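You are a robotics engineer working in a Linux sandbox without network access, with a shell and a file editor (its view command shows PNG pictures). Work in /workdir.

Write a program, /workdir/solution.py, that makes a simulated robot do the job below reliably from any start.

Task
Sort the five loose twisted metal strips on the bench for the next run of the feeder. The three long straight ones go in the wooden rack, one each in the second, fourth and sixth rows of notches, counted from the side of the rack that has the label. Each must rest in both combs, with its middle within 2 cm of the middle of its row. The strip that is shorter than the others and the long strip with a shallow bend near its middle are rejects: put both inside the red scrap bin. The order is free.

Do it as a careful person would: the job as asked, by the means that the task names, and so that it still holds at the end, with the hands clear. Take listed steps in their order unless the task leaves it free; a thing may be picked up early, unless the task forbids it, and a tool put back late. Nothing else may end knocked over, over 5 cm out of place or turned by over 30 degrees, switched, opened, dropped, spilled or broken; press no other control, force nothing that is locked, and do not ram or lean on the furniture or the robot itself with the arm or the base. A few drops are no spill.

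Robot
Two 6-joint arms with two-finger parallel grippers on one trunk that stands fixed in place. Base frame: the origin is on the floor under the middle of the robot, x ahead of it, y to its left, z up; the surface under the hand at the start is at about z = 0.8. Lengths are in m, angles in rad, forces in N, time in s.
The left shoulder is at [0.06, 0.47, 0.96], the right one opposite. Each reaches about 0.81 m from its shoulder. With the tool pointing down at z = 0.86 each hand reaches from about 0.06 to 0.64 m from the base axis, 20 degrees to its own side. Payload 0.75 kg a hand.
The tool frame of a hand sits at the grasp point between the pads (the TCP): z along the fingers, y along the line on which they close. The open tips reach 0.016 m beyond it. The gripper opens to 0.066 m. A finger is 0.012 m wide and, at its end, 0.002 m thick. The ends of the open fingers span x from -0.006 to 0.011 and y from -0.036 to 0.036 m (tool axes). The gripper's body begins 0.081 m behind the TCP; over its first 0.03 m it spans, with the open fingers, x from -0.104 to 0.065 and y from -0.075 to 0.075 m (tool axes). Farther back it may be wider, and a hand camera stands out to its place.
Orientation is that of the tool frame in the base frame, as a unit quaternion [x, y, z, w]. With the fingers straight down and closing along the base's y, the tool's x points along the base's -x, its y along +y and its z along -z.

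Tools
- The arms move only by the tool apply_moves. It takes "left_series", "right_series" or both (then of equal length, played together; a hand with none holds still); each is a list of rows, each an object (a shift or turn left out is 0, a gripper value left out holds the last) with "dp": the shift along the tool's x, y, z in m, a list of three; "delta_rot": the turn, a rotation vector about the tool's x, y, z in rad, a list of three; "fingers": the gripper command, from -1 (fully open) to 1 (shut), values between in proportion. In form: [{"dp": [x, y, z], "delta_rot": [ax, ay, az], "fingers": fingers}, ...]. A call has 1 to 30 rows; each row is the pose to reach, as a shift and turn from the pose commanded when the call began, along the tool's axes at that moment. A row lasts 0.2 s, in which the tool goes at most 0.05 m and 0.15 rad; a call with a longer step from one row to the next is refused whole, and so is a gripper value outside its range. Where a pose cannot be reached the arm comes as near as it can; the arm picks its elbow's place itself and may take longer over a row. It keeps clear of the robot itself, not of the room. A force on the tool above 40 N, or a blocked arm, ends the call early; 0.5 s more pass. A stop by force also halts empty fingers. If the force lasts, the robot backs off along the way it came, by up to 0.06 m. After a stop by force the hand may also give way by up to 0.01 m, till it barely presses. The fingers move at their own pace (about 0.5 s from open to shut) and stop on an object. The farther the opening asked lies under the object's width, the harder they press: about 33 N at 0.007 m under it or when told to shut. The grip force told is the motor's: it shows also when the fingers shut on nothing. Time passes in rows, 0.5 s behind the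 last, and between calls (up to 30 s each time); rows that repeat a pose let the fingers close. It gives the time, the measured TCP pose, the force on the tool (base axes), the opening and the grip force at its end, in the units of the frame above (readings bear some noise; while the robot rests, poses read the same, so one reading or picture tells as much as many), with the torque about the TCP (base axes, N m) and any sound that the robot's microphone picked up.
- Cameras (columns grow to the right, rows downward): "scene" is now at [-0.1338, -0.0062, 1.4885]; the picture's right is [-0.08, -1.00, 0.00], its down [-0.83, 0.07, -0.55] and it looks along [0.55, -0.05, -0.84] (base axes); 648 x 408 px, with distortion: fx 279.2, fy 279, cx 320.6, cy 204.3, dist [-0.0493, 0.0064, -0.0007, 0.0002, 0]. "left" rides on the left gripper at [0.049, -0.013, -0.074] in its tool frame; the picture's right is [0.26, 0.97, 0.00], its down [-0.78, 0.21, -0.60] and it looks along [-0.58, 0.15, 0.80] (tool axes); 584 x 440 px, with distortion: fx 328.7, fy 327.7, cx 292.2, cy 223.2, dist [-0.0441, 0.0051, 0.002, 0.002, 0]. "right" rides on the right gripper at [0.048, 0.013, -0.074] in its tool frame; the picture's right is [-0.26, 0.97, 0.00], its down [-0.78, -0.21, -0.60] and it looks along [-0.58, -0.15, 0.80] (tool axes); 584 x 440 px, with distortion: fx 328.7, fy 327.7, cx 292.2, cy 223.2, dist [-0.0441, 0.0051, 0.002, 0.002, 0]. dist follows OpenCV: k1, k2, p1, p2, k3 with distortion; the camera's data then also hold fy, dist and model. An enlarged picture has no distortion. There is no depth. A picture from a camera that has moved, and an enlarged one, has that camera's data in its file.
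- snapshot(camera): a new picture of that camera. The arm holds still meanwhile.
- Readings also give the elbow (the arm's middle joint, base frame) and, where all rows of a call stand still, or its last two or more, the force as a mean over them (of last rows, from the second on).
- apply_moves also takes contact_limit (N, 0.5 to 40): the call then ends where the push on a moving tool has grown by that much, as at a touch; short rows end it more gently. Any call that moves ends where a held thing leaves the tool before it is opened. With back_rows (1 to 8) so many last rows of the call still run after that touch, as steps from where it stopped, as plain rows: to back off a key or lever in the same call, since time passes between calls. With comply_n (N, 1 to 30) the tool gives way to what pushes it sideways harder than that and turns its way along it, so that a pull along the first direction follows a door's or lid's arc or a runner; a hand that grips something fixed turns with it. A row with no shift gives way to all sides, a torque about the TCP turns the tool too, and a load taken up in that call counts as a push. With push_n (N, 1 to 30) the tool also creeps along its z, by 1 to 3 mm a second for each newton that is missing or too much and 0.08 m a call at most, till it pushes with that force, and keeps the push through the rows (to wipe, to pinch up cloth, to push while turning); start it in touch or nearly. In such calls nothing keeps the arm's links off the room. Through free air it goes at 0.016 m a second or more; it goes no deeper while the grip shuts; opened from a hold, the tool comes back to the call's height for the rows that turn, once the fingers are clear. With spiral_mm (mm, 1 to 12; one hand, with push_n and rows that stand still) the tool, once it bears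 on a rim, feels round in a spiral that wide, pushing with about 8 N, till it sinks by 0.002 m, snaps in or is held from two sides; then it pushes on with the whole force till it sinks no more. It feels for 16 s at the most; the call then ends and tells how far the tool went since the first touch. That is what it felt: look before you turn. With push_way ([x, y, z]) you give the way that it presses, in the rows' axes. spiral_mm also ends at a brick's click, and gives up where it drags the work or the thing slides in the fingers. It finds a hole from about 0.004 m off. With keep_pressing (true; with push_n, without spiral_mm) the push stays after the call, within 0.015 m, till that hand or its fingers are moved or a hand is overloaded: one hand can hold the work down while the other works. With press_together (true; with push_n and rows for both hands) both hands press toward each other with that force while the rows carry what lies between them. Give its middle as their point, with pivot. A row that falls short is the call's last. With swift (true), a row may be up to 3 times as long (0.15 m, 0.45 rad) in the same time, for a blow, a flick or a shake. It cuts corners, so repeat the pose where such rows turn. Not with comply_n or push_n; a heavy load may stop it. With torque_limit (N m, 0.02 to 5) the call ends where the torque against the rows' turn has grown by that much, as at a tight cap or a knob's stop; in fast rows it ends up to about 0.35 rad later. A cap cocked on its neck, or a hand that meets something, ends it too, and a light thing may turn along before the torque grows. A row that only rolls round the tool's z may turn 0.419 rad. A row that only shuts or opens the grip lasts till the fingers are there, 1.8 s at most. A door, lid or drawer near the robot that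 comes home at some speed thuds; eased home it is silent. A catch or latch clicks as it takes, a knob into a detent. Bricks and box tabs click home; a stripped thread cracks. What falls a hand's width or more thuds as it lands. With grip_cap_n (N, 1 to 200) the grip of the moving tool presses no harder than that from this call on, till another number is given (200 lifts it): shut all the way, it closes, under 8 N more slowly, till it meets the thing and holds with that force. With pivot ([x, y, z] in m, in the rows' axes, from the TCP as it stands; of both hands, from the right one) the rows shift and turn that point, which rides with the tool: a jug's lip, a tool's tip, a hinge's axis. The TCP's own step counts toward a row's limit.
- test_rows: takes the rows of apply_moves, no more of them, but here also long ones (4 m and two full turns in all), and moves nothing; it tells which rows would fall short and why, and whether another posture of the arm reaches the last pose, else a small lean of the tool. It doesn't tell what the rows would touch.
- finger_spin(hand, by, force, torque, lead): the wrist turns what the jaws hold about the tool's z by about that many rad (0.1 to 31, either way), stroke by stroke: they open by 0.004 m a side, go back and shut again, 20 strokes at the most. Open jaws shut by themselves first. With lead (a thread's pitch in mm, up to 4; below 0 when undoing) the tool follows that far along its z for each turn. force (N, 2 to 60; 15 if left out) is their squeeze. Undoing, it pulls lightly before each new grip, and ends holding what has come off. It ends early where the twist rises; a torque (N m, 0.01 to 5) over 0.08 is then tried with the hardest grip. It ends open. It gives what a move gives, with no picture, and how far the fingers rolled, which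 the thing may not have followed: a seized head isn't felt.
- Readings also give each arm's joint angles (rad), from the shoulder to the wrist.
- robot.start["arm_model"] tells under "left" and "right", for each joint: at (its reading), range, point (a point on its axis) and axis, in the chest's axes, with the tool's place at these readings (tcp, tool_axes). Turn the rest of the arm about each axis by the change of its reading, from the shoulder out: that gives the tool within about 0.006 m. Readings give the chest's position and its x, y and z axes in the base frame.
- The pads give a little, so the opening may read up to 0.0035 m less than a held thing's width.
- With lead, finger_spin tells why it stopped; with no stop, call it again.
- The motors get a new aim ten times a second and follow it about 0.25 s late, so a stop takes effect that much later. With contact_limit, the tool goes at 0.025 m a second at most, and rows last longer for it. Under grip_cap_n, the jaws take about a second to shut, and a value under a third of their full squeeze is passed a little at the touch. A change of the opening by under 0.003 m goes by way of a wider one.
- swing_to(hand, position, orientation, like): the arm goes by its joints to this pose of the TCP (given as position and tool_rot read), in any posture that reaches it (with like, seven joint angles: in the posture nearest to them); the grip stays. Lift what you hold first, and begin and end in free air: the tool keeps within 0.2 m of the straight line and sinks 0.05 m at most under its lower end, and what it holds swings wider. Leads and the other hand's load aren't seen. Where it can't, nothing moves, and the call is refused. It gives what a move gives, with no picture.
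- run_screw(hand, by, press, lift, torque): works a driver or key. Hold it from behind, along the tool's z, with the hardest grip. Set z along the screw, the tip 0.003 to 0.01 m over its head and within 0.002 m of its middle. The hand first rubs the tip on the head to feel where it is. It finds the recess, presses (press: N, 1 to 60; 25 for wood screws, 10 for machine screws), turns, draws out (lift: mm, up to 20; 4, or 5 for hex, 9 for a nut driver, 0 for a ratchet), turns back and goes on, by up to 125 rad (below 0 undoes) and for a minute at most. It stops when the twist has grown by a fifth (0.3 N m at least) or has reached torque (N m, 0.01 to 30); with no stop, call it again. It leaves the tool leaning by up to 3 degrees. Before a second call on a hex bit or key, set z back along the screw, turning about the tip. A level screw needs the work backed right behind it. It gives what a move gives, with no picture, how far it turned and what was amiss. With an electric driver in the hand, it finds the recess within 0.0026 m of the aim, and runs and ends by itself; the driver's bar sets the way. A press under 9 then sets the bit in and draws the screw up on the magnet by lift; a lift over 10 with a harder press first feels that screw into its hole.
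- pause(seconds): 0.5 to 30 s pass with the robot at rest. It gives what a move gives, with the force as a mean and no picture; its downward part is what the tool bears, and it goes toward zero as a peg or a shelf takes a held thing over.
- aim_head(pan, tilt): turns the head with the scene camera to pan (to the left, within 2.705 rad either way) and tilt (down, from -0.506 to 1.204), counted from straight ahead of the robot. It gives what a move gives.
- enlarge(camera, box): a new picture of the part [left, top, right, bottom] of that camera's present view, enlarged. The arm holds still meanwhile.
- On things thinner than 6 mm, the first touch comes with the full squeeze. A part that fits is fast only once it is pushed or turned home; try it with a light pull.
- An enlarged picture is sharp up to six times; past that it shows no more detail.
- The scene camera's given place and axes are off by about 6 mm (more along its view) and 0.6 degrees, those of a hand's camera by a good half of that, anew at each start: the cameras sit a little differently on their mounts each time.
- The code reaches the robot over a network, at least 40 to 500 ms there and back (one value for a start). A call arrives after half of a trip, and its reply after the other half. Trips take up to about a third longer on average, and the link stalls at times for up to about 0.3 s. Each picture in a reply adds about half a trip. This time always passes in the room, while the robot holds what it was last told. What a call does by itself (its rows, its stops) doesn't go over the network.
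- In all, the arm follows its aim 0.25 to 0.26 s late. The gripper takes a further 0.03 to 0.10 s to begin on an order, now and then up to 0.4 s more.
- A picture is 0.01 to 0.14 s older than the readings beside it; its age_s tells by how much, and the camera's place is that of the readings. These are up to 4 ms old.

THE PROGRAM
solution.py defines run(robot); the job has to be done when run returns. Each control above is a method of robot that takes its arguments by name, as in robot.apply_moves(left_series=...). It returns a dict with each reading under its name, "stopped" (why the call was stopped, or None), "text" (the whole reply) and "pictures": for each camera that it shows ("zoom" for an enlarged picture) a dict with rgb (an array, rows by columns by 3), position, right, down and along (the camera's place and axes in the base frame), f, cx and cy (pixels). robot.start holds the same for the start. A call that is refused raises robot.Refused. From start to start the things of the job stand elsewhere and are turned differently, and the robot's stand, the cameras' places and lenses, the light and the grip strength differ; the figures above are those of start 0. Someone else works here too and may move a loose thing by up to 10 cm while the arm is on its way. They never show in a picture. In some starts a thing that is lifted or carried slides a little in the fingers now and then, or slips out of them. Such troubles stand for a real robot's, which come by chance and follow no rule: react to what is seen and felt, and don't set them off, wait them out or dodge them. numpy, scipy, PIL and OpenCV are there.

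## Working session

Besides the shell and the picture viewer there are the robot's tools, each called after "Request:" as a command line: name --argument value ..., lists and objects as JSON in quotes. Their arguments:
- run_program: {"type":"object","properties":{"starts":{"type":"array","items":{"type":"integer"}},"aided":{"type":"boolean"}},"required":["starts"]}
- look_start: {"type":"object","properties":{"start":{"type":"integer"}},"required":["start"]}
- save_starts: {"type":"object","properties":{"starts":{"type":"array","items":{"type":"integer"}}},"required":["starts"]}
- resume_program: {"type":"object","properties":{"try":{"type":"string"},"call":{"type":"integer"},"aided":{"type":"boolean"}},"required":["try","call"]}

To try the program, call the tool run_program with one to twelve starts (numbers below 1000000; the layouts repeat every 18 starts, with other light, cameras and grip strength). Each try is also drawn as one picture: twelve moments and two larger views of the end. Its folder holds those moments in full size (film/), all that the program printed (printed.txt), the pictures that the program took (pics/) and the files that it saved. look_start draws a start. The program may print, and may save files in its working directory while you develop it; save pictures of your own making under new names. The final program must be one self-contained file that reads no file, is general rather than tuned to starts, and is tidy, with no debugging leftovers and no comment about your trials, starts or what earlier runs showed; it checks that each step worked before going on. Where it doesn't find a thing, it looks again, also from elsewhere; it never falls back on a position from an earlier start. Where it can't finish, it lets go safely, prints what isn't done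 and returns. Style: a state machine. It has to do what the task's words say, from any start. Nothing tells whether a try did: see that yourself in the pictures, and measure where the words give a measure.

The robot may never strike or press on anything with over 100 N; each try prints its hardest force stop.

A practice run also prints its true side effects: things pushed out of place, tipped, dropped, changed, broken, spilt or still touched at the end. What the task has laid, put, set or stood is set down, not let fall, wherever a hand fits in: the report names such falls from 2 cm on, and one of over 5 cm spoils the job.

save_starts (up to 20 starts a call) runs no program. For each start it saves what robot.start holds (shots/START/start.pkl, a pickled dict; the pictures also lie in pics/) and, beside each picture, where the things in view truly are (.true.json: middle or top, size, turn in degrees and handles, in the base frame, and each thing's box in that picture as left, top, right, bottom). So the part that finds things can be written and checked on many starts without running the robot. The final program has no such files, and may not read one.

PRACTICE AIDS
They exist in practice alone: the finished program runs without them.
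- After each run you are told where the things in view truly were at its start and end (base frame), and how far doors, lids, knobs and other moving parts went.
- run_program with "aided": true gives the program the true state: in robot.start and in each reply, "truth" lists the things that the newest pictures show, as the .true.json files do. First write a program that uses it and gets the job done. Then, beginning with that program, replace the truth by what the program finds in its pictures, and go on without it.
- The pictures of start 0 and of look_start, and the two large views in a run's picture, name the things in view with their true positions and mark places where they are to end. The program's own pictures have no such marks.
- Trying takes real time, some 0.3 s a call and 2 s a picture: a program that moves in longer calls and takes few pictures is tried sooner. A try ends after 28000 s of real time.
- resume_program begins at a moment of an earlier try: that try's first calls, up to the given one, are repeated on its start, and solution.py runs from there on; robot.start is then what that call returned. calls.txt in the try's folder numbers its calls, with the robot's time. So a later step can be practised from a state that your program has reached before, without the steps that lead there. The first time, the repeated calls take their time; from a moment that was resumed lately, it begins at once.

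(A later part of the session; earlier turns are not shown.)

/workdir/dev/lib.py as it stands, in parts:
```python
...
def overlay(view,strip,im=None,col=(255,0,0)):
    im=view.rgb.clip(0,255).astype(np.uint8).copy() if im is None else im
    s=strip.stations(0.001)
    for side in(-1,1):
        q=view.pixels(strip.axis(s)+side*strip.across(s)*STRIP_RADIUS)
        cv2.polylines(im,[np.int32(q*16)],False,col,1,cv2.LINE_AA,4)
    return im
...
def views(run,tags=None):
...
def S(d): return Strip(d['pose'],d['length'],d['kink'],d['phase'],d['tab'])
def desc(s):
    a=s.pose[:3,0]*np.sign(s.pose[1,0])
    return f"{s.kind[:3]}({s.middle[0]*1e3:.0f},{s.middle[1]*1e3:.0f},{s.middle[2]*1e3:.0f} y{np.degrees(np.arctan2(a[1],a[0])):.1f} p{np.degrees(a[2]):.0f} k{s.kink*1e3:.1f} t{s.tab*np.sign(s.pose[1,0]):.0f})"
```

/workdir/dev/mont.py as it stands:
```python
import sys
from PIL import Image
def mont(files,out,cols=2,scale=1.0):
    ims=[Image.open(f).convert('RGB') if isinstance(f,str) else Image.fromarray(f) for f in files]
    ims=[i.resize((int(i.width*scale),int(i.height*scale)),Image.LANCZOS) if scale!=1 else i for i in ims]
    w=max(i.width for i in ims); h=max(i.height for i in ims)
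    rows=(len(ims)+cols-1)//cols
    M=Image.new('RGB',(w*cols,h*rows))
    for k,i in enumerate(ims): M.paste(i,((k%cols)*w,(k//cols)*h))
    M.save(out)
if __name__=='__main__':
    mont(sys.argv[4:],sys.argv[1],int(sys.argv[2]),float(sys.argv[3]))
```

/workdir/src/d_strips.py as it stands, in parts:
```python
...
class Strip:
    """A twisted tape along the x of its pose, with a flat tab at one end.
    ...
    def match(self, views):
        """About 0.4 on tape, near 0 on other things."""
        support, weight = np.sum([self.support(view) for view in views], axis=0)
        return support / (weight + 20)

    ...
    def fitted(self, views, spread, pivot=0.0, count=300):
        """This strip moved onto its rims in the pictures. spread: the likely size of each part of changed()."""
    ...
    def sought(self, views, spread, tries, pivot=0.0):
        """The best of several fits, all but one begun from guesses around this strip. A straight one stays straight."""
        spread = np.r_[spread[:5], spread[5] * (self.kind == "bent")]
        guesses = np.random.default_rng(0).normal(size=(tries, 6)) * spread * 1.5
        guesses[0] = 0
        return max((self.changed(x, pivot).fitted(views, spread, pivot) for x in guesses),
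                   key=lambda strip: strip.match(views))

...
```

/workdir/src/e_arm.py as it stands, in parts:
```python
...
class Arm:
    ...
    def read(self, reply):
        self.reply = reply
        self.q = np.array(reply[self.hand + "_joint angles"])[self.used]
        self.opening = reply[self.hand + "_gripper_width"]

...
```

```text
truly, at the end (base frame, m): twisted metal strip middle [0.687, -0.279, 0.833], turned -90.0 degrees; sixth rack groove top [0.688, -0.28, 0.824], turned -90.0 degrees; twisted metal strip middle [0.627, -0.281, 0.833], turned -90.0 degrees; fourth rack groove top [0.628, -0.28, 0.824], turned -90.0 degrees; twisted metal strip middle [0.567, -0.282, 0.833], turned -90.0 degrees; second rack groove top [0.568, -0.28, 0.824], turned -90.0 degrees; short twisted strip middle [0.621, 0.163, 0.813], turned 88.0 degrees; red scrap bin middle [0.57, 0.12, 0.862], turned 0.0 degrees; bent twisted strip middle [0.622, 0.13, 0.819], turned 92.0 degrees; second tube brush tuft middle [0.521, 0.402, 0.814], slid to -0.0 (shut 0.0, open 0.002); first tube brush tuft middle [0.529, 0.402, 0.814], slid to -0.0 (shut 0.0, open 0.002); third tube brush tuft middle [0.521, 0.402, 0.806], slid to -0.0 (shut 0.0, open 0.002); fourth tube brush tuft middle [0.529, 0.402, 0.806], slid to -0.0 (shut 0.0, open 0.002)
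truly, parts that move: second tube brush tuft slides from 0 (shut) to 2 (open) mm: -0 at the start, -0 to -0 on the way, -0 at the end; first tube brush tuft slides from 0 (shut) to 2 (open) mm: -0 at the start, -0 to -0 on the way, -0 at the end; third tube brush tuft slides from 0 (shut) to 2 (open) mm: -0 at the start, -0 to -0 on the way, -0 at the end; red emergency stop slides from 0 (shut) to 8 (open) mm: 0 at the start, 0 to 0 on the way, 0 at the end; black lift switch turns from 0 (shut) to 60 (open) degrees: 0 at the start, 0 to 0 on the way, 0 at the end; green feed button slides from 0 (shut) to 5 (open) mm: -0 at the start, -0 to -0 on the way, -0 at the end; black pusher bar slides from 0 (shut) to 68 (open) mm: 0 at the start, 0 to 0 on the way, 0 at the end; fourth tube brush tuft slides from 0 (shut) to 2 (open) mm: -0 at the start, -0 to -0 on the way, -0 at the end
Done: three strips are racked, two are in the bin.
picks 5 time 578.7

start 772768: the program ran to its end; ended at 915 s after 437 calls; force stops 0; side effects: none; picture: runs/019_start772768/film.png
truly, at the start (base frame, m): twisted metal strip middle [0.487, -0.328, 0.809], turned -90.0 degrees; sixth rack groove top [0.69, -0.28, 0.824], turned -90.0 degrees; twisted metal strip middle [0.429, -0.332, 0.809], turned -90.0 degrees; fourth rack groove top [0.63, -0.28, 0.824], turned -90.0 degrees; twisted metal strip middle [0.268, -0.279, 0.809], turned -90.0 degrees; second rack groove top [0.57, -0.28, 0.824], turned -90.0 degrees; short twisted strip middle [0.312, 0.134, 0.809], turned -81.0 degrees; red scrap bin middle [0.57, 0.12, 0.862], turned 0.0 degrees; bent twisted strip middle [0.393, 0.138, 0.809], turned -91.0 degrees
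truly, at the end (base frame, m): twisted metal strip middle [0.693, -0.281, 0.833], turned -91.0 degrees; sixth rack groove top [0.694, -0.281, 0.824], turned -91.0 degrees; twisted metal strip middle [0.634, -0.281, 0.833], turned -91.0 degrees; fourth rack groove top [0.634, -0.28, 0.824], turned -91.0 degrees; twisted metal strip middle [0.574, -0.279, 0.833], turned -91.0 degrees; second rack groove top [0.574, -0.278, 0.824], turned -91.0 degrees; short twisted strip middle [0.627, 0.16, 0.813], turned -95.0 degrees; red scrap bin middle [0.57, 0.12, 0.862], turned 0.0 degrees; bent twisted strip middle [0.612, 0.121, 0.813], turned -98.0 degrees; second tube brush tuft middle [0.521, 0.402, 0.814], slid to -0.0 (shut 0.0, open 0.002); first tube brush tuft middle [0.529, 0.402, 0.814], slid to -0.0 (shut 0.0, open 0.002); third tube brush tuft middle [0.521, 0.402, 0.806], slid to -0.0 (shut 0.0, open 0.002)
truly, parts that move: first tube brush tuft slides from 0 (shut) to 2 (open) mm: -0 at the start, -0 to -0 on the way, -0 at the end; third tube brush tuft slides from 0 (shut) to 2 (open) mm: -0 at the start, -0 to -0 on the way, -0 at the end; second tube brush tuft slides from 0 (shut) to 2 (open) mm: -0 at the start, -0 to -0 on the way, -0 at the end; red emergency stop slides from 0 (shut) to 8 (open) mm: 0 at the start, 0 to 0 on the way, 0 at the end; black lift switch turns from 0 (shut) to 60 (open) degrees: 0 at the start, 0 to 0 on the way, 0 at the end; green feed button slides from 0 (shut) to 5 (open) mm: -0 at the start, -0 to -0 on the way, -0 at the end; fourth tube brush tuft slides from 0 (shut) to 2 (open) mm: -0 at the start, -0 to -0 on the way, -0 at the end; blue reset button slides from 0 (shut) to 5 (open) mm: -0 at the start, -0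 to -0 on the way, -0 at the end
inspect: the strip is not to be seen where it should lie
lay: the strip has shifted in the fingers
lay: the strip has shifted in the fingers
Done: three strips are racked, two are in the bin.
picks 8 time 910.8

start 628860: the program ran to its end; ended at 521 s after 257 calls; force stops 0; side effects: none; picture: runs/019_start628860/film.png
truly, at the start (base frame, m): twisted metal strip middle [0.42, -0.329, 0.809], turned -90.0 degrees; sixth rack groove top [0.64, -0.28, 0.824], turned -90.0 degrees; twisted metal strip middle [0.35, -0.33, 0.809], turned -90.0 degrees; fourth rack groove top [0.58, -0.28, 0.824], turned -90.0 degrees; twisted metal strip middle [0.229, -0.288, 0.809], turned -90.0 degrees; second rack groove top [0.52, -0.28, 0.824], turned -90.0 degrees; short twisted strip middle [0.278, 0.104, 0.809], turned -108.0 degrees; red scrap bin middle [0.533, 0.157, 0.862], turned -179.0 degrees; bent twisted strip middle [0.379, 0.12, 0.809], turned -90.0 degrees; second tube brush tuft middle [0.471, 0.402, 0.814], slid to -0.0 (shut 0.0, open 0.002); first tube brush tuft middle [0.479, 0.402, 0.814], slid to -0.0 (shut 0.0, open 0.002); red emergency stop middle [0.628, 0.458, 0.892], slid to 0.0 (shut 0.0, open 0.008); third tube brush tuft middle [0.471, 0.402, 0.806], slid to -0.0 (shut 0.0, open 0.002); fourth tube brush tuft middle [0.479, 0.402, 0.806], slid to -0.0 (shut 0.0, open 0.002); black lift switch middle [0.628, 0.525, 0.876], turned to 0.0 degrees (shut 0.0, open 60.0); brass push rod middle [0.524, 0.55, 0.81], turned -89.0 degrees
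truly, at the end (base frame, m): twisted metal strip middle [0.637, -0.28, 0.833], turned -90.0 degrees; sixth rack groove top [0.638, -0.28, 0.824], turned -90.0 degrees; twisted metal strip middle [0.579, -0.282, 0.833], turned -90.0 degrees; fourth rack groove top [0.578, -0.28, 0.824], turned -90.0 degrees; twisted metal strip middle [0.517, -0.282, 0.833], turned -90.0 degrees; second rack groove top [0.518, -0.28, 0.824], turned -90.0 degrees; short twisted strip middle [0.597, 0.198, 0.813], turned -90.0 degrees; red scrap bin middle [0.533, 0.157, 0.862], turned -179.0 degrees; bent twisted strip middle [0.587, 0.166, 0.815], turned -92.0 degrees; second tube brush tuft middle [0.471, 0.402, 0.814], slid to -0.0 (shut 0.0, open 0.002); first tube brush tuft middle [0.479, 0.402, 0.814], slid to -0.0 (shut 0.0, open 0.002); third tube brush tuft middle [0.471, 0.402, 0.806], slid to -0.0 (shut 0.0, open 0.002); fourth tube brush tuft middle [0.479, 0.402, 0.806], slid to -0.0 (shut 0.0, open 0.002); red emergency stop middle [0.628, 0.458, 0.892], slid to 0.0 (shut 0.0, open 0.008); brass push rod middle [0.524, 0.55, 0.81], turned -89.0 degrees; pliers middle [0.571, -0.533, 0.808], turned 0.0 degrees
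truly, parts that move: second tube brush tuft slides from 0 (shut) to 2 (open) mm: -0 at the start, -0 to -0 on the way, -0 at the end; first tube brush tuft slides from 0 (shut) to 2 (open) mm: -0 at the start, -0 to -0 on the way, -0 at the end; red emergency stop slides from 0 (shut) to 8 (open) mm: 0 at the start, 0 to 0 on the way, 0 at the end; third tube brush tuft slides from 0 (shut) to 2 (open) mm: -0 at the start, -0 to -0 on the way, -0 at the end; fourth tube brush tuft slides from 0 (shut) to 2 (open) mm: -0 at the start, -0 to -0 on the way, -0 at the end; black lift switch turns from 0 (shut) to 60 (open) degrees: 0 at the start, 0 to 0 on the way, 0 at the end; black pusher bar slides from 0 (shut) to 68 (open) mm: 0 at the start, 0 to 0 on the way, 0 at the end; green feed button slides from 0 (shut) to 5 (open) mm: -0 at the start, -0 to -0 on the way, -0 at the end
Done: three strips are racked, two are in the bin.
picks 5 time 516.3

start 37813: the program ran to its end; ended at 524 s after 256 calls; force stops 0; side effects: none; picture: runs/019_start37813/film.png
truly, at the start (base frame, m): twisted metal strip middle [0.435, -0.378, 0.809], turned -90.0 degrees; sixth rack groove top [0.64, -0.33, 0.824], turned -90.0 degrees; twisted metal strip middle [0.362, -0.378, 0.809], turned -90.0 degrees; fourth rack groove top [0.58, -0.33, 0.824], turned -90.0 degrees; twisted metal strip middle [0.213, -0.349, 0.809], turned -90.0 degrees; second rack groove top [0.52, -0.33, 0.824], turned -90.0 degrees; short twisted strip middle [0.262, 0.002, 0.809], turned -112.0 degrees; red scrap bin middle [0.52, 0.07, 0.862], turned 0.0 degrees; bent twisted strip middle [0.368, 0.064, 0.809], turned -84.0 degrees; second tube brush tuft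 middle [0.471, 0.352, 0.814], slid to -0.0 (shut 0.0, open 0.002); first tube brush tuft middle [0.479, 0.352, 0.814], slid to -0.0 (shut 0.0, open 0.002); third tube brush tuft middle [0.471, 0.352, 0.806], slid to -0.0 (shut 0.0, open 0.002); brass push rod middle [0.524, 0.5, 0.81], turned -89.0 degrees; wooden strip rack middle [0.565, -0.33, 0.816], turned -90.0 degrees; red emergency stop middle [0.628, 0.408, 0.892], slid to 0.0 (shut 0.0, open 0.008); black lift switch middle [0.628, 0.475, 0.876], turned to 0.0 degrees (shut 0.0, open 60.0)
truly, at the end (base frame, m): twisted metal strip middle [0.649, -0.329, 0.833], turned -90.0 degrees; sixth rack groove top [0.648, -0.331, 0.824], turned -90.0 degrees; twisted metal strip middle [0.587, -0.331, 0.833], turned -90.0 degrees; fourth rack groove top [0.588, -0.33, 0.824], turned -90.0 degrees; twisted metal strip middle [0.528, -0.329, 0.833], turned -91.0 degrees; second rack groove top [0.528, -0.33, 0.824], turned -90.0 degrees; short twisted strip middle [0.581, 0.109, 0.813], turned -89.0 degrees; red scrap bin middle [0.52, 0.07, 0.862], turned 0.0 degrees; bent twisted strip middle [0.572, 0.074, 0.817], turned -90.0 degrees; second tube brush tuft middle [0.471, 0.352, 0.814], slid to -0.0 (shut 0.0, open 0.002); first tube brush tuft middle [0.479, 0.352, 0.814], slid to -0.0 (shut 0.0, open 0.002); third tube brush tuft middle [0.471, 0.352, 0.806], slid to -0.0 (shut 0.0, open 0.002); brass push rod middle [0.524, 0.5, 0.81], turned -89.0 degrees; red emergency stop middle [0.628, 0.408, 0.892], slid to 0.0 (shut 0.0, open 0.008); black lift switch middle [0.628, 0.475, 0.876], turned to 0.0 degrees (shut 0.0, open 60.0); marker pen middle [0.29, 0.75, 0.809], turned -90.0 degrees
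truly, parts that move: second tube brush tuft slides from 0 (shut) to 2 (open) mm: -0 at the start, -0 to -0 on the way, -0 at the end; first tube brush tuft slides from 0 (shut) to 2 (open) mm: -0 at the start, -0 to -0 on the way, -0 at the end; third tube brush tuft slides from 0 (shut) to 2 (open) mm: -0 at the start, -0 to -0 on the way, -0 at the end; red emergency stop slides from 0 (shut) to 8 (open) mm: 0 at the start, 0 to 0 on the way, 0 at the end; black lift switch turns from 0 (shut) to 60 (open) degrees: 0 at the start, 0 to 0 on the way, 0 at the end; green feed button slides from 0 (shut) to 5 (open) mm: -0 at the start, -0 to -0 on the way, -0 at the end; black pusher bar slides from 0 (shut) to 68 (open) mm: 0 at the start, 0 to 0 on the way, 0 at the end; wooden strip lift slides from 0 (shut) to 50 (open) mm: -0 at the start, -0 to -0 on the way, -0 at the end
Done: three strips are racked, two are in the bin.
picks 5 time 519.1

start 552884: the program ran to its end; ended at 556 s after 251 calls; force stops 0; side effects: none; picture: runs/019_start552884/film.png
truly, at the start (base frame, m): twisted metal strip middle [0.442, -0.317, 0.809], turned -90.0 degrees; sixth rack groove top [0.64, -0.28, 0.824], turned -90.0 degrees; twisted metal strip middle [0.314, -0.304, 0.809], turned -90.0 degrees; fourth rack groove top [0.58, -0.28, 0.824], turned -90.0 degrees; twisted metal strip middle [0.219, -0.297, 0.809], turned -90.0 degrees; second rack groove top [0.52, -0.28, 0.824], turned -90.0 degrees; short twisted strip middle [0.244, 0.204, 0.809], turned -88.0 degrees; red scrap bin middle [0.52, 0.12, 0.862], turned 0.0 degrees; bent twisted strip middle [0.352, 0.105, 0.809], turned -74.0 degrees; second tube brush tuft middle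 [0.471, 0.402, 0.814], slid to -0.0 (shut 0.0, open 0.002); first tube brush tuft middle [0.479, 0.402, 0.814], slid to -0.0 (shut 0.0, open 0.002); red emergency stop middle [0.628, 0.458, 0.892], slid to 0.0 (shut 0.0, open 0.008); third tube brush tuft middle [0.471, 0.402, 0.806], slid to -0.0 (shut 0.0, open 0.002); fourth tube brush tuft middle [0.479, 0.402, 0.806], slid to -0.0 (shut 0.0, open 0.002); black lift switch middle [0.628, 0.525, 0.876], turned to 0.0 degrees (shut 0.0, open 60.0); brass push rod middle [0.524, 0.55, 0.81], turned -89.0 degrees
truly, at the end (base frame, m): twisted metal strip middle [0.638, -0.28, 0.833], turned -90.0 degrees; sixth rack groove top [0.639, -0.28, 0.824], turned -90.0 degrees; twisted metal strip middle [0.581, -0.28, 0.833], turned -90.0 degrees; fourth rack groove top [0.579, -0.28, 0.824], turned -90.0 degrees; twisted metal strip middle [0.518, -0.28, 0.833], turned -90.0 degrees; second rack groove top [0.519, -0.28, 0.824], turned -90.0 degrees; short twisted strip middle [0.546, 0.162, 0.813], turned -90.0 degrees; red scrap bin middle [0.52, 0.12, 0.862], turned 0.0 degrees; bent twisted strip middle [0.513, 0.131, 0.813], turned -89.0 degrees; second tube brush tuft middle [0.471, 0.402, 0.814], slid to -0.0 (shut 0.0, open 0.002); first tube brush tuft middle [0.479, 0.402, 0.814], slid to -0.0 (shut 0.0, open 0.002); third tube brush tuft middle [0.471, 0.402, 0.806], slid to -0.0 (shut 0.0, open 0.002); red emergency stop middle [0.628, 0.458, 0.892], slid to 0.0 (shut 0.0, open 0.008); brass push rod middle [0.524, 0.55, 0.81], turned -89.0 degrees; black lift switch middle [0.628, 0.525, 0.876], turned to 0.0 degrees (shut 0.0, open 60.0); pliers middle [0.571, -0.533, 0.808], turned 0.0 degrees
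truly, parts that move: second tube brush tuft slides from 0 (shut) to 2 (open) mm: -0 at the start, -0 to -0 on the way, -0 at the end; first tube brush tuft slides from 0 (shut) to 2 (open) mm: -0 at the start, -0 to -0 on the way, -0 at the end; red emergency stop slides from 0 (shut) to 8 (open) mm: 0 at the start, 0 to 0 on the way, 0 at the end; third tube brush tuft slides from 0 (shut) to 2 (open) mm: -0 at the start, -0 to -0 on the way, -0 at the end; fourth tube brush tuft slides from 0 (shut) to 2 (open) mm: -0 at the start, -0 to -0 on the way, -0 at the end; black lift switch turns from 0 (shut) to 60 (open) degrees: 0 at the start, 0 to 0 on the way, 0 at the end; green feed button slides from 0 (shut) to 5 (open) mm: -0 at the start, -0 to -0 on the way, -0 at the end; wooden strip lift slides from 0 (shut) to 50 (open) mm: -0 at the start, -0 to -0 on the way, -0 at the end
Done: three strips are racked, two are in the bin.
picks 5 time 550.1

start 918969: the program ran to its end; ended at 629 s after 292 calls; force stops 0; side effects: none; picture: runs/019_start918969/film.png
truly, at the start (base frame, m): twisted metal strip middle [0.41, -0.33, 0.809], turned -90.0 degrees; sixth rack groove top [0.64, -0.28, 0.824], turned -90.0 degrees; twisted metal strip middle [0.342, -0.326, 0.809], turned -90.0 degrees; fourth rack groove top [0.58, -0.28, 0.824], turned -90.0 degrees; twisted metal strip middle [0.257, -0.323, 0.809], turned -90.0 degrees; second rack groove top [0.52, -0.28, 0.824], turned -90.0 degrees; short twisted strip middle [0.309, 0.084, 0.809], turned 91.0 degrees; red scrap bin middle [0.516, 0.14, 0.862], turned -180.0 degrees; bent twisted strip middle [0.362, 0.08, 0.809], turned -93.0 degrees; second tube brush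 tuft middle [0.471, 0.402, 0.814], slid to -0.0 (shut 0.0, open 0.002); first tube brush tuft middle [0.479, 0.402, 0.814], slid to -0.0 (shut 0.0, open 0.002); red emergency stop middle [0.628, 0.458, 0.892], slid to 0.0 (shut 0.0, open 0.008); third tube brush tuft middle [0.471, 0.402, 0.806], slid to -0.0 (shut 0.0, open 0.002); fourth tube brush tuft middle [0.479, 0.402, 0.806], slid to -0.0 (shut 0.0, open 0.002); black lift switch middle [0.628, 0.525, 0.876], turned to 0.0 degrees (shut 0.0, open 60.0); brass push rod middle [0.524, 0.55, 0.81], turned -89.0 degrees
truly, at the end (base frame, m): twisted metal strip middle [0.641, -0.28, 0.833], turned -90.0 degrees; sixth rack groove top [0.64, -0.28, 0.824], turned -90.0 degrees; twisted metal strip middle [0.581, -0.279, 0.833], turned -90.0 degrees; fourth rack groove top [0.58, -0.28, 0.824], turned -90.0 degrees; twisted metal strip middle [0.52, -0.28, 0.833], turned -90.0 degrees; second rack groove top [0.52, -0.28, 0.824], turned -90.0 degrees; short twisted strip middle [0.583, 0.183, 0.813], turned 90.0 degrees; red scrap bin middle [0.516, 0.14, 0.862], turned -180.0 degrees; bent twisted strip middle [0.569, 0.15, 0.813], turned -91.0 degrees; second tube brush tuft middle [0.471, 0.402, 0.814], slid to -0.0 (shut 0.0, open 0.002); first tube brush tuft middle [0.479, 0.402, 0.814], slid to -0.0 (shut 0.0, open 0.002); third tube brush tuft middle [0.471, 0.402, 0.806], slid to -0.0 (shut 0.0, open 0.002); red emergency stop middle [0.628, 0.458, 0.892], slid to 0.0 (shut 0.0, open 0.008); brass push rod middle [0.524, 0.55, 0.81], turned -89.0 degrees; pliers middle [0.571, -0.533, 0.808], turned 0.0 degrees; black lift switch middle [0.628, 0.525, 0.876], turned to 0.0 degrees (shut 0.0, open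 60.0)
truly, parts that move: second tube brush tuft slides from 0 (shut) to 2 (open) mm: -0 at the start, -0 to -0 on the way, -0 at the end; first tube brush tuft slides from 0 (shut) to 2 (open) mm: -0 at the start, -0 to -0 on the way, -0 at the end; red emergency stop slides from 0 (shut) to 8 (open) mm: 0 at the start, 0 to 0 on the way, 0 at the end; third tube brush tuft slides from 0 (shut) to 2 (open) mm: -0 at the start, -0 to -0 on the way, -0 at the end; fourth tube brush tuft slides from 0 (shut) to 2 (open) mm: -0 at the start, -0 to -0 on the way, -0 at the end; black lift switch turns from 0 (shut) to 60 (open) degrees: 0 at the start, 0 to 0 on the way, 0 at the end; black pusher bar slides from 0 (shut) to 68 (open) mm: 0 at the start, 0 to 0 on the way, 0 at the end; green feed button slides from 0 (shut) to 5 (open) mm: -0 at the start, -0 to -0 on the way, -0 at the end
Done: three strips are racked, two are in the bin.
picks 6 time 623.7
```

```bash
cd /workdir; for s in 426545 941634; do echo == $s; grep -v "check \|end miss\| carry \| choose \| grasp w" runs/019_start$s/trace.txt | sed -n '14,$p' | cut -c1-150 | head -60; done
```

```text
== 426545
176 311s c9 check_bin str(596,58,813 y93.0 p-0) ben(579,57,813 y93.2 p-0)   
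182 311s c3 survey str(312,-377,809 y90.3 p0) str(406,-376,809 y90.3 p0) str(274,-372,809 y90.3 p0) R[] B2 
186 322s c9 inspect str(313,-377,809 y90.1 p-0) m0.50 LOOSE  
194 337s c7 inspect str(407,-377,808 y90.1 p-0) m0.49 LOOSE  
202 351s c10 inspect str(275,-373,808 y90.1 p-0) m0.49 LOOSE  
210 376s c5 approach str(407,-377,810 y90.2 p0) r RowGoal6 lean[0 0] h[-10.1  -0.6   9.1] y2 m0.47  
229 386s c3 lift w7.1 h[-10.5  -1.5  11.5] y3.0 p0.3 m0.43 str(406,-378,837 y90.4 p0)  
234 394s c3 align w7.1 h[-10.3  -1.4  11.1] y3.4 p0.1 m0.47 str(633,-324,863 y89.8 p-0)  rel lean[27  0] z833 
240 415s c0 lay str(637,-327,834 y90.4 p-0) m0.46  
254 427s c6 inspect str(635,-328,832 y90.4 p0) m0.43 ok  
263 427s c3 survey str(313,-377,809 y90.1 p-0) str(275,-373,808 y90.1 p-0) R[6] B2 
267 454s c4 approach str(313,-377,810 y90.2 p0) r RowGoal4 lean[0 0] h[-10.7  -0.6   9. ] y2 m0.48  
   STOP stopped in row 1 (right hand): the force on the tool passed its limit at 40 N (the readings are from after the stop); the commanded pose is no
283 462s c0 grasp  !! the right arm stopped: stopped in row 1 (right hand): the force on the
287 468s c0 recover  
291 476s c15 survey str(275,-373,808 y90.1 p-0) str(304,-378,809 y90.2 p0) R[6] B2 
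300 499s c9 inspect str(304,-379,809 y90.1 p0) m0.51 LOOSE  
308 523s c5 approach str(305,-379,810 y90.2 p0) r RowGoal4 lean[-16   0] h[27.5  3.1 11.3] y8 m0.50  
327 533s c3 lift w6.2 h[27.6  1.9 12.4] y5.5 p-1.0 m0.44 str(305,-379,837 y93.1 p0)  
332 540s c4 align w6.1 h[27.8  2.1 12.2] y5.5 p-1.1 m0.50 str(572,-328,860 y89.8 p-1)  rel lean[16  1] z833 
338 561s c0 lay str(578,-326,834 y90.1 p-0) m0.49  
351 573s c6 inspect str(574,-324,836 y91.4 p1) m0.27 LOOSE  
360 573s c4 survey str(275,-373,808 y90.1 p-0) str(574,-324,836 y91.4 p1) R[6] B2 
364 602s c4 approach str(577,-324,833 y90.8 p1) r RowGoal4 lean[12  1] h[-14.2  -0.    6. ] y-0 m0.45  
386 612s c4 lift w7.4 h[-12.4  -0.9   5.5] y1.1 p-1.4 m0.46 str(581,-325,862 y89.6 p0)  
   track Rack 0.003805871735214777
391 617s c1 align w7.4 h[-12.4  -0.9   5.5] y1.1 p-1.4 m0.46 str(578,-325,864 y89.9 p0)  rel lean[12  1] z833 
393 626s c2 stand_by  
401 633s c3 align w6.9 h[-14.8  -1.5   6.3] y1.3 p-1.3 m0.48 str(576,-330,855 y90.2 p-0)  rel lean[16 -1] z833 
407 654s c0 lay str(579,-325,833 y90.3 p-0) m0.43  
420 673s c6 inspect str(576,-324,835 y92.1 p1) m0.26 LOOSE  
430 673s c3 survey str(275,-373,808 y90.1 p-0) str(576,-324,835 y92.1 p1) R[6] B2 
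434 702s c5 approach str(579,-324,833 y91.0 p1) r RowGoal4 lean[12  1] h[19.4 -0.   6. ] y0 m0.48  
457 713s c3 lift w7.2 h[19.6 -0.1  7.4] y1.1 p-0.7 m0.46 str(581,-326,862 y90.0 p0)  
462 718s c3 align w7.2 h[19.4  0.1  7.3] y1.2 p-0.7 m0.46 str(576,-324,861 y90.4 p-0)  rel lean[17  0] z833 
468 738s c0 lay str(580,-326,834 y90.7 p-0) m0.43  
   track Rack 0.0037946103059698943
481 750s c6 inspect str(572,-325,835 y92.3 p1) m0.27 LOOSE  
490 750s c4 survey str(275,-373,808 y90.1 p-0) str(572,-325,835 y92.3 p1) R[6] B2 
494 779s c4 approach str(576,-325,836 y90.7 p1) r RowGoal4 lean[4 1] h[-7.  0.  6.] y0 m0.46  
517 790s c3 lift w7.3 h[-8.2 -1.3  5.8] y1.4 p1.1 m0.47 str(570,-325,857 y89.1 p-0)  
   track Rack 0.005113356766054277
522 796s c1 align w7.3 h[-8.2 -1.3  5.8] y1.4 p1.1 m0.47 str(575,-327,861 y90.4 p0)  rel lean[14  1] z833 
524 805s c2 stand_by  
532 811s c4 align w7.3 h[-8.6 -1.3  5.5] y1.4 p1.2 m0.47 str(572,-327,856 y90.3 p-0)  rel lean[10  1] z833 
538 833s c0 lay str(572,-325,833 y90.5 p0) m0.42  
552 852s c6 inspect str(570,-325,835 y91.7 p1) m0.25 LOOSE  
562 852s c3 survey str(275,-373,808 y90.1 p-0) str(570,-325,835 y91.7 p1) R[6] B2 
566 876s c4 approach str(572,-325,836 y90.5 p1) r RowGoal4 lean[12  1] h[31.3  0.   6. ] y-0 m0.48  
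585 886s c3 lift w7.7 h[29.8 -0.8  8.8] y0.7 p1.4 m0.48 str(570,-326,855 y90.0 p-0)  
   track Rack 0.0015530428438186267
590 891s c3 align w7.7 h[30.  -0.8  8.4] y0.6 p1.3 m0.49 str(571,-326,863 y90.4 p-0)  rel lean[12  1] z833 
596 911s c0 lay str(573,-324,834 y90.5 p0) m0.47  
609 930s c6 inspect str(570,-325,835 y91.9 p1) m0.25 LOOSE  
619 930s c4 survey str(275,-373,808 y90.1 p-0) str(570,-325,835 y91.9 p1) R[6] B2 
623 960s c5 approach str(572,-325,835 y90.4 p1) r RowGoal4 lean[12  1] h[-51.4   0.1   6. ] y-0 m0.45  
645 970s c3 lift w7.7 h[-53.5  -1.6   7. ] y0.5 p1.0 m0.45 str(567,-329,855 y89.5 p-0)  
   track Rack 0.0019376436508056615
650 976s c4 align w7.7 h[-49.9  -1.8   7.4] y0.6 p1.2 m0.46 str(571,-322,862 y90.1 p-0)  rel lean[17  1] z833 
656 997s c0 lay str(569,-326,832 y90.1 p0) m0.43  
== 941634
179 344s c9 check_bin ben(590,74,813 y94.5 p0) sho(571,107,819 y91.5 p3)   
184 344s c2 survey str(433,-378,809 y89.4 p0) str(211,-352,809 y89.2 p0) str(327,-387,810 y89.3 p0) R[] B2 
188 368s c4 approach str(434,-378,811 y89.5 p0) r RowGoal6 lean[4 0] h[-12.1  -1.1   9.7] y4 m0.49  
209 380s c3 lift w5.5 h[-9.8 -2.7 12.9] y8.1 p-0.4 m0.43 str(435,-380,839 y85.8 p0)  
214 387s c3 align w5.5 h[-10.   -2.7  12.5] y8.1 p-0.2 m0.46 str(632,-339,860 y89.8 p-0)  rel lean[26  0] z833 
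220 411s c0 lay str(636,-338,834 y89.9 p-0) m0.40  
234 423s c5 inspect str(634,-338,832 y89.8 p0) m0.41 ok  
243 423s c4 survey str(211,-352,809 y89.2 p0) str(327,-387,810 y89.3 p0) R[6] B2 
247 454s c5 approach str(328,-387,810 y89.4 p0) r RowGoal4 lean[0 0] h[-13.2  -0.7   9. ] y2 m0.48  
268 466s c4 lift w7.5 h[-12.4  -1.3  10. ] y1.7 p0.0 m0.42 str(327,-389,837 y90.2 p0)  
273 475s c3 align w7.5 h[-10.2  -1.2   9.1] y2.0 p-0.4 m0.48 str(570,-341,856 y89.0 p-1)  rel lean[10  0] z833 
279 500s c0 lay str(574,-337,833 y89.2 p0) m0.42  
293 512s c6 inspect str(571,-337,835 y90.5 p1) m0.23 LOOSE  
302 512s c3 survey str(211,-352,809 y89.2 p0) str(571,-337,835 y90.5 p1) R[6] B2 
306 544s c4 approach str(573,-337,833 y89.7 p1) r RowGoal4 lean[12  0] h[-11.2  -0.    6. ] y-0 m0.45  
328 556s c3 lift w7.7 h[-10.8  -1.    7.4] y0.4 p-1.0 m0.49 str(575,-340,859 y89.0 p-0)  
333 562s c4 align w7.7 h[-10.6  -0.9   7.4] y0.3 p-0.7 m0.45 str(575,-338,865 y89.6 p1)  rel lean[13  0] z833 
339 584s c0 lay str(575,-338,834 y89.3 p0) m0.42  
350 597s c7 inspect str(571,-335,835 y90.7 p1) m0.23 LOOSE  
359 597s c3 survey str(211,-352,809 y89.2 p0) str(571,-335,835 y90.7 p1) R[6] B2 
363 623s c5 approach str(574,-335,833 y89.6 p1) r RowGoal4 lean[12  0] h[25.8 -0.   6. ] y-0 m0.47  
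381 636s c3 lift w7.4 h[27.9 -0.4  6.2] y1.3 p-1.3 m0.49 str(568,-338,854 y88.5 p-1)  
   track Rack 0.005315933000479264
386 642s c1 align w7.4 h[27.9 -0.4  6.2] y1.3 p-1.3 m0.49 str(573,-337,859 y89.4 p0)  rel lean[16  1] z833 
388 652s c2 stand_by  
396 660s c4 align w7.4 h[27.5 -0.5  6.8] y1.3 p-1.1 m0.49 str(568,-340,855 y89.3 p-0)  rel lean[10 -1] z833 
402 686s c0 lay str(570,-337,834 y89.3 p0) m0.48  
416 706s c6 inspect str(568,-337,834 y90.9 p1) m0.22 LOOSE  
426 706s c4 survey str(211,-352,809 y89.2 p0) str(568,-337,834 y91.0 p1) R[6] B2 
430 739s c5 approach str(570,-337,836 y89.2 p1) r RowGoal4 lean[8 1] h[-10.3   0.    6. ] y0 m0.48  
452 752s c3 lift w7.8 h[-10.8  -1.3   8. ] y0.8 p1.2 m0.49 str(565,-338,857 y88.9 p-1)  
   track Rack 0.0035407836315504725
457 758s c1 align w7.7 h[-10.8  -1.3   8. ] y0.8 p1.2 m0.49 str(570,-338,863 y88.6 p-0)  rel lean[13  0] z833 
459 768s c1 stand_by  
467 775s c3 align w7.7 h[-12.8  -1.4   8. ] y0.7 p1.5 m0.47 str(568,-341,856 y89.1 p-1)  rel lean[10  1] z833 
473 797s c0 lay str(566,-341,832 y88.6 p-0) m0.43  
484 808s c5 inspect str(567,-339,832 y88.7 p0) m0.43 ok  
493 808s c3 survey str(211,-352,809 y89.2 p0) R[6, 4] B2 
497 834s c5 approach str(212,-352,810 y89.3 p0) r RowGoal2 lean[0 0] h[-13.7  -0.7   9. ] y2 m0.46  
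515 846s c3 lift w7.4 h[-13.   -1.6  10.2] y2.2 p0.8 m0.40 str(209,-356,836 y90.5 p0)  
520 854s c3 align w7.3 h[-12.7  -1.6   9.4] y2.5 p0.4 m0.49 str(504,-342,858 y88.7 p-1)  rel lean[-1  0] z833 
526 879s c0 lay str(508,-337,833 y89.1 p-0) m0.45  
540 890s c7 inspect str(507,-337,832 y89.0 p-0) m0.37 ok  
548 890s c3 survey  R[6, 4, 2] B2 
552 890s c0 recover  
```

```bash
cd /workdir && cat > dev/n3.py <<'EOF'
exec(open('/workdir/dev/lib.py').read())
ims=[]
for run,lo,hi in (('019_start426545',351,360),('019_start941634',293,302)):
    V=[v for v in views(run,['inspect']) if lo<=v.index<=hi]
    print([(v.cam,v.index) for v in V]); both=[V[0],V[2]]
    s=S(V[0].extra['strip']); print('prior',desc(s),'phase',s.level_phase, s.match(both))
    f=s.sought(both,Strip.LAID,12); print('found',desc(f),f.level_phase,[round(f.match([v]),2) for v in both])
    for ph in np.arange(0,np.pi,0.4):
        t=Strip(s.pose,s.length,s.kink,s.phase+ph,s.tab).fitted(both,np.r_[Strip.LAID[:5],0]); print(round(ph,1),desc(t),round(t.level_phase,2),[round(t.match([v]),2) for v in both])
    ims+=[overlay(v,f) for v in both]
mont(ims,'/workdir/dev/o.png',2,1.0)
EOF
OMP_NUM_THREADS=1 python dev/n3.py
```

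```text
[('right', 353), ('zoom', 357), ('zoom', 359)]
prior str(578,-326,834 y90.1 p-0 k-1.0 t1) phase -0.020386106659316273 0.2043566613315499
found str(577,-325,833 y90.1 p-0 k-1.0 t1) 0.045584315569577476 [np.float64(0.22), np.float64(0.51)]
0.0 str(577,-326,833 y90.2 p-0 k-1.0 t1) 0.07 [np.float64(0.21), np.float64(0.5)]
0.4 str(577,-326,833 y90.2 p-0 k-1.0 t1) 0.07 [np.float64(0.21), np.float64(0.5)]
0.8 str(577,-326,833 y90.2 p-0 k-1.0 t1) 0.07 [np.float64(0.21), np.float64(0.5)]
1.2 str(577,-326,833 y90.2 p-0 k-1.0 t1) 0.07 [np.float64(0.21), np.float64(0.5)]
1.6 str(577,-326,833 y90.2 p-0 k-1.0 t1) 0.09 [np.float64(0.21), np.float64(0.5)]
2.0 str(577,-326,833 y90.2 p-0 k-1.0 t1) -3.07 [np.float64(0.21), np.float64(0.5)]
2.4 str(577,-326,833 y90.2 p-0 k-1.0 t1) -3.07 [np.float64(0.21), np.float64(0.5)]
2.8 str(577,-326,833 y90.2 p-0 k-1.0 t1) -3.07 [np.float64(0.21), np.float64(0.5)]
[('right', 295), ('zoom', 299), ('zoom', 301)]
prior str(574,-337,833 y89.2 p0 k-1.0 t1) phase 0.3476790678062657 0.28677592282584785
found str(571,-337,835 y90.6 p1 k-1.0 t1) 0.2674462217201841 [np.float64(0.22), np.float64(0.48)]
0.0 str(571,-337,835 y90.6 p1 k-1.0 t1) 0.27 [np.float64(0.22), np.float64(0.48)]
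0.4 str(571,-337,835 y90.6 p1 k-1.0 t1) 0.27 [np.float64(0.22), np.float64(0.48)]
0.8 str(571,-337,835 y90.6 p1 k-1.0 t1) 0.27 [np.float64(0.22), np.float64(0.48)]
1.2 str(571,-337,835 y90.6 p1 k-1.0 t1) 0.27 [np.float64(0.22), np.float64(0.48)]
1.6 str(573,-337,832 y87.8 p-1 k-1.0 t1) 0.24 [np.float64(0.05), np.float64(0.46)]
2.0 str(574,-337,832 y89.2 p-0 k-1.0 t1) -2.91 [np.float64(0.18), np.float64(0.47)]
2.4 str(571,-337,835 y90.6 p1 k-1.0 t1) -2.88 [np.float64(0.22), np.float64(0.47)]
2.8 str(571,-337,835 y90.6 p1 k-1.0 t1) -2.87 [np.float64(0.22), np.float64(0.48)]
```

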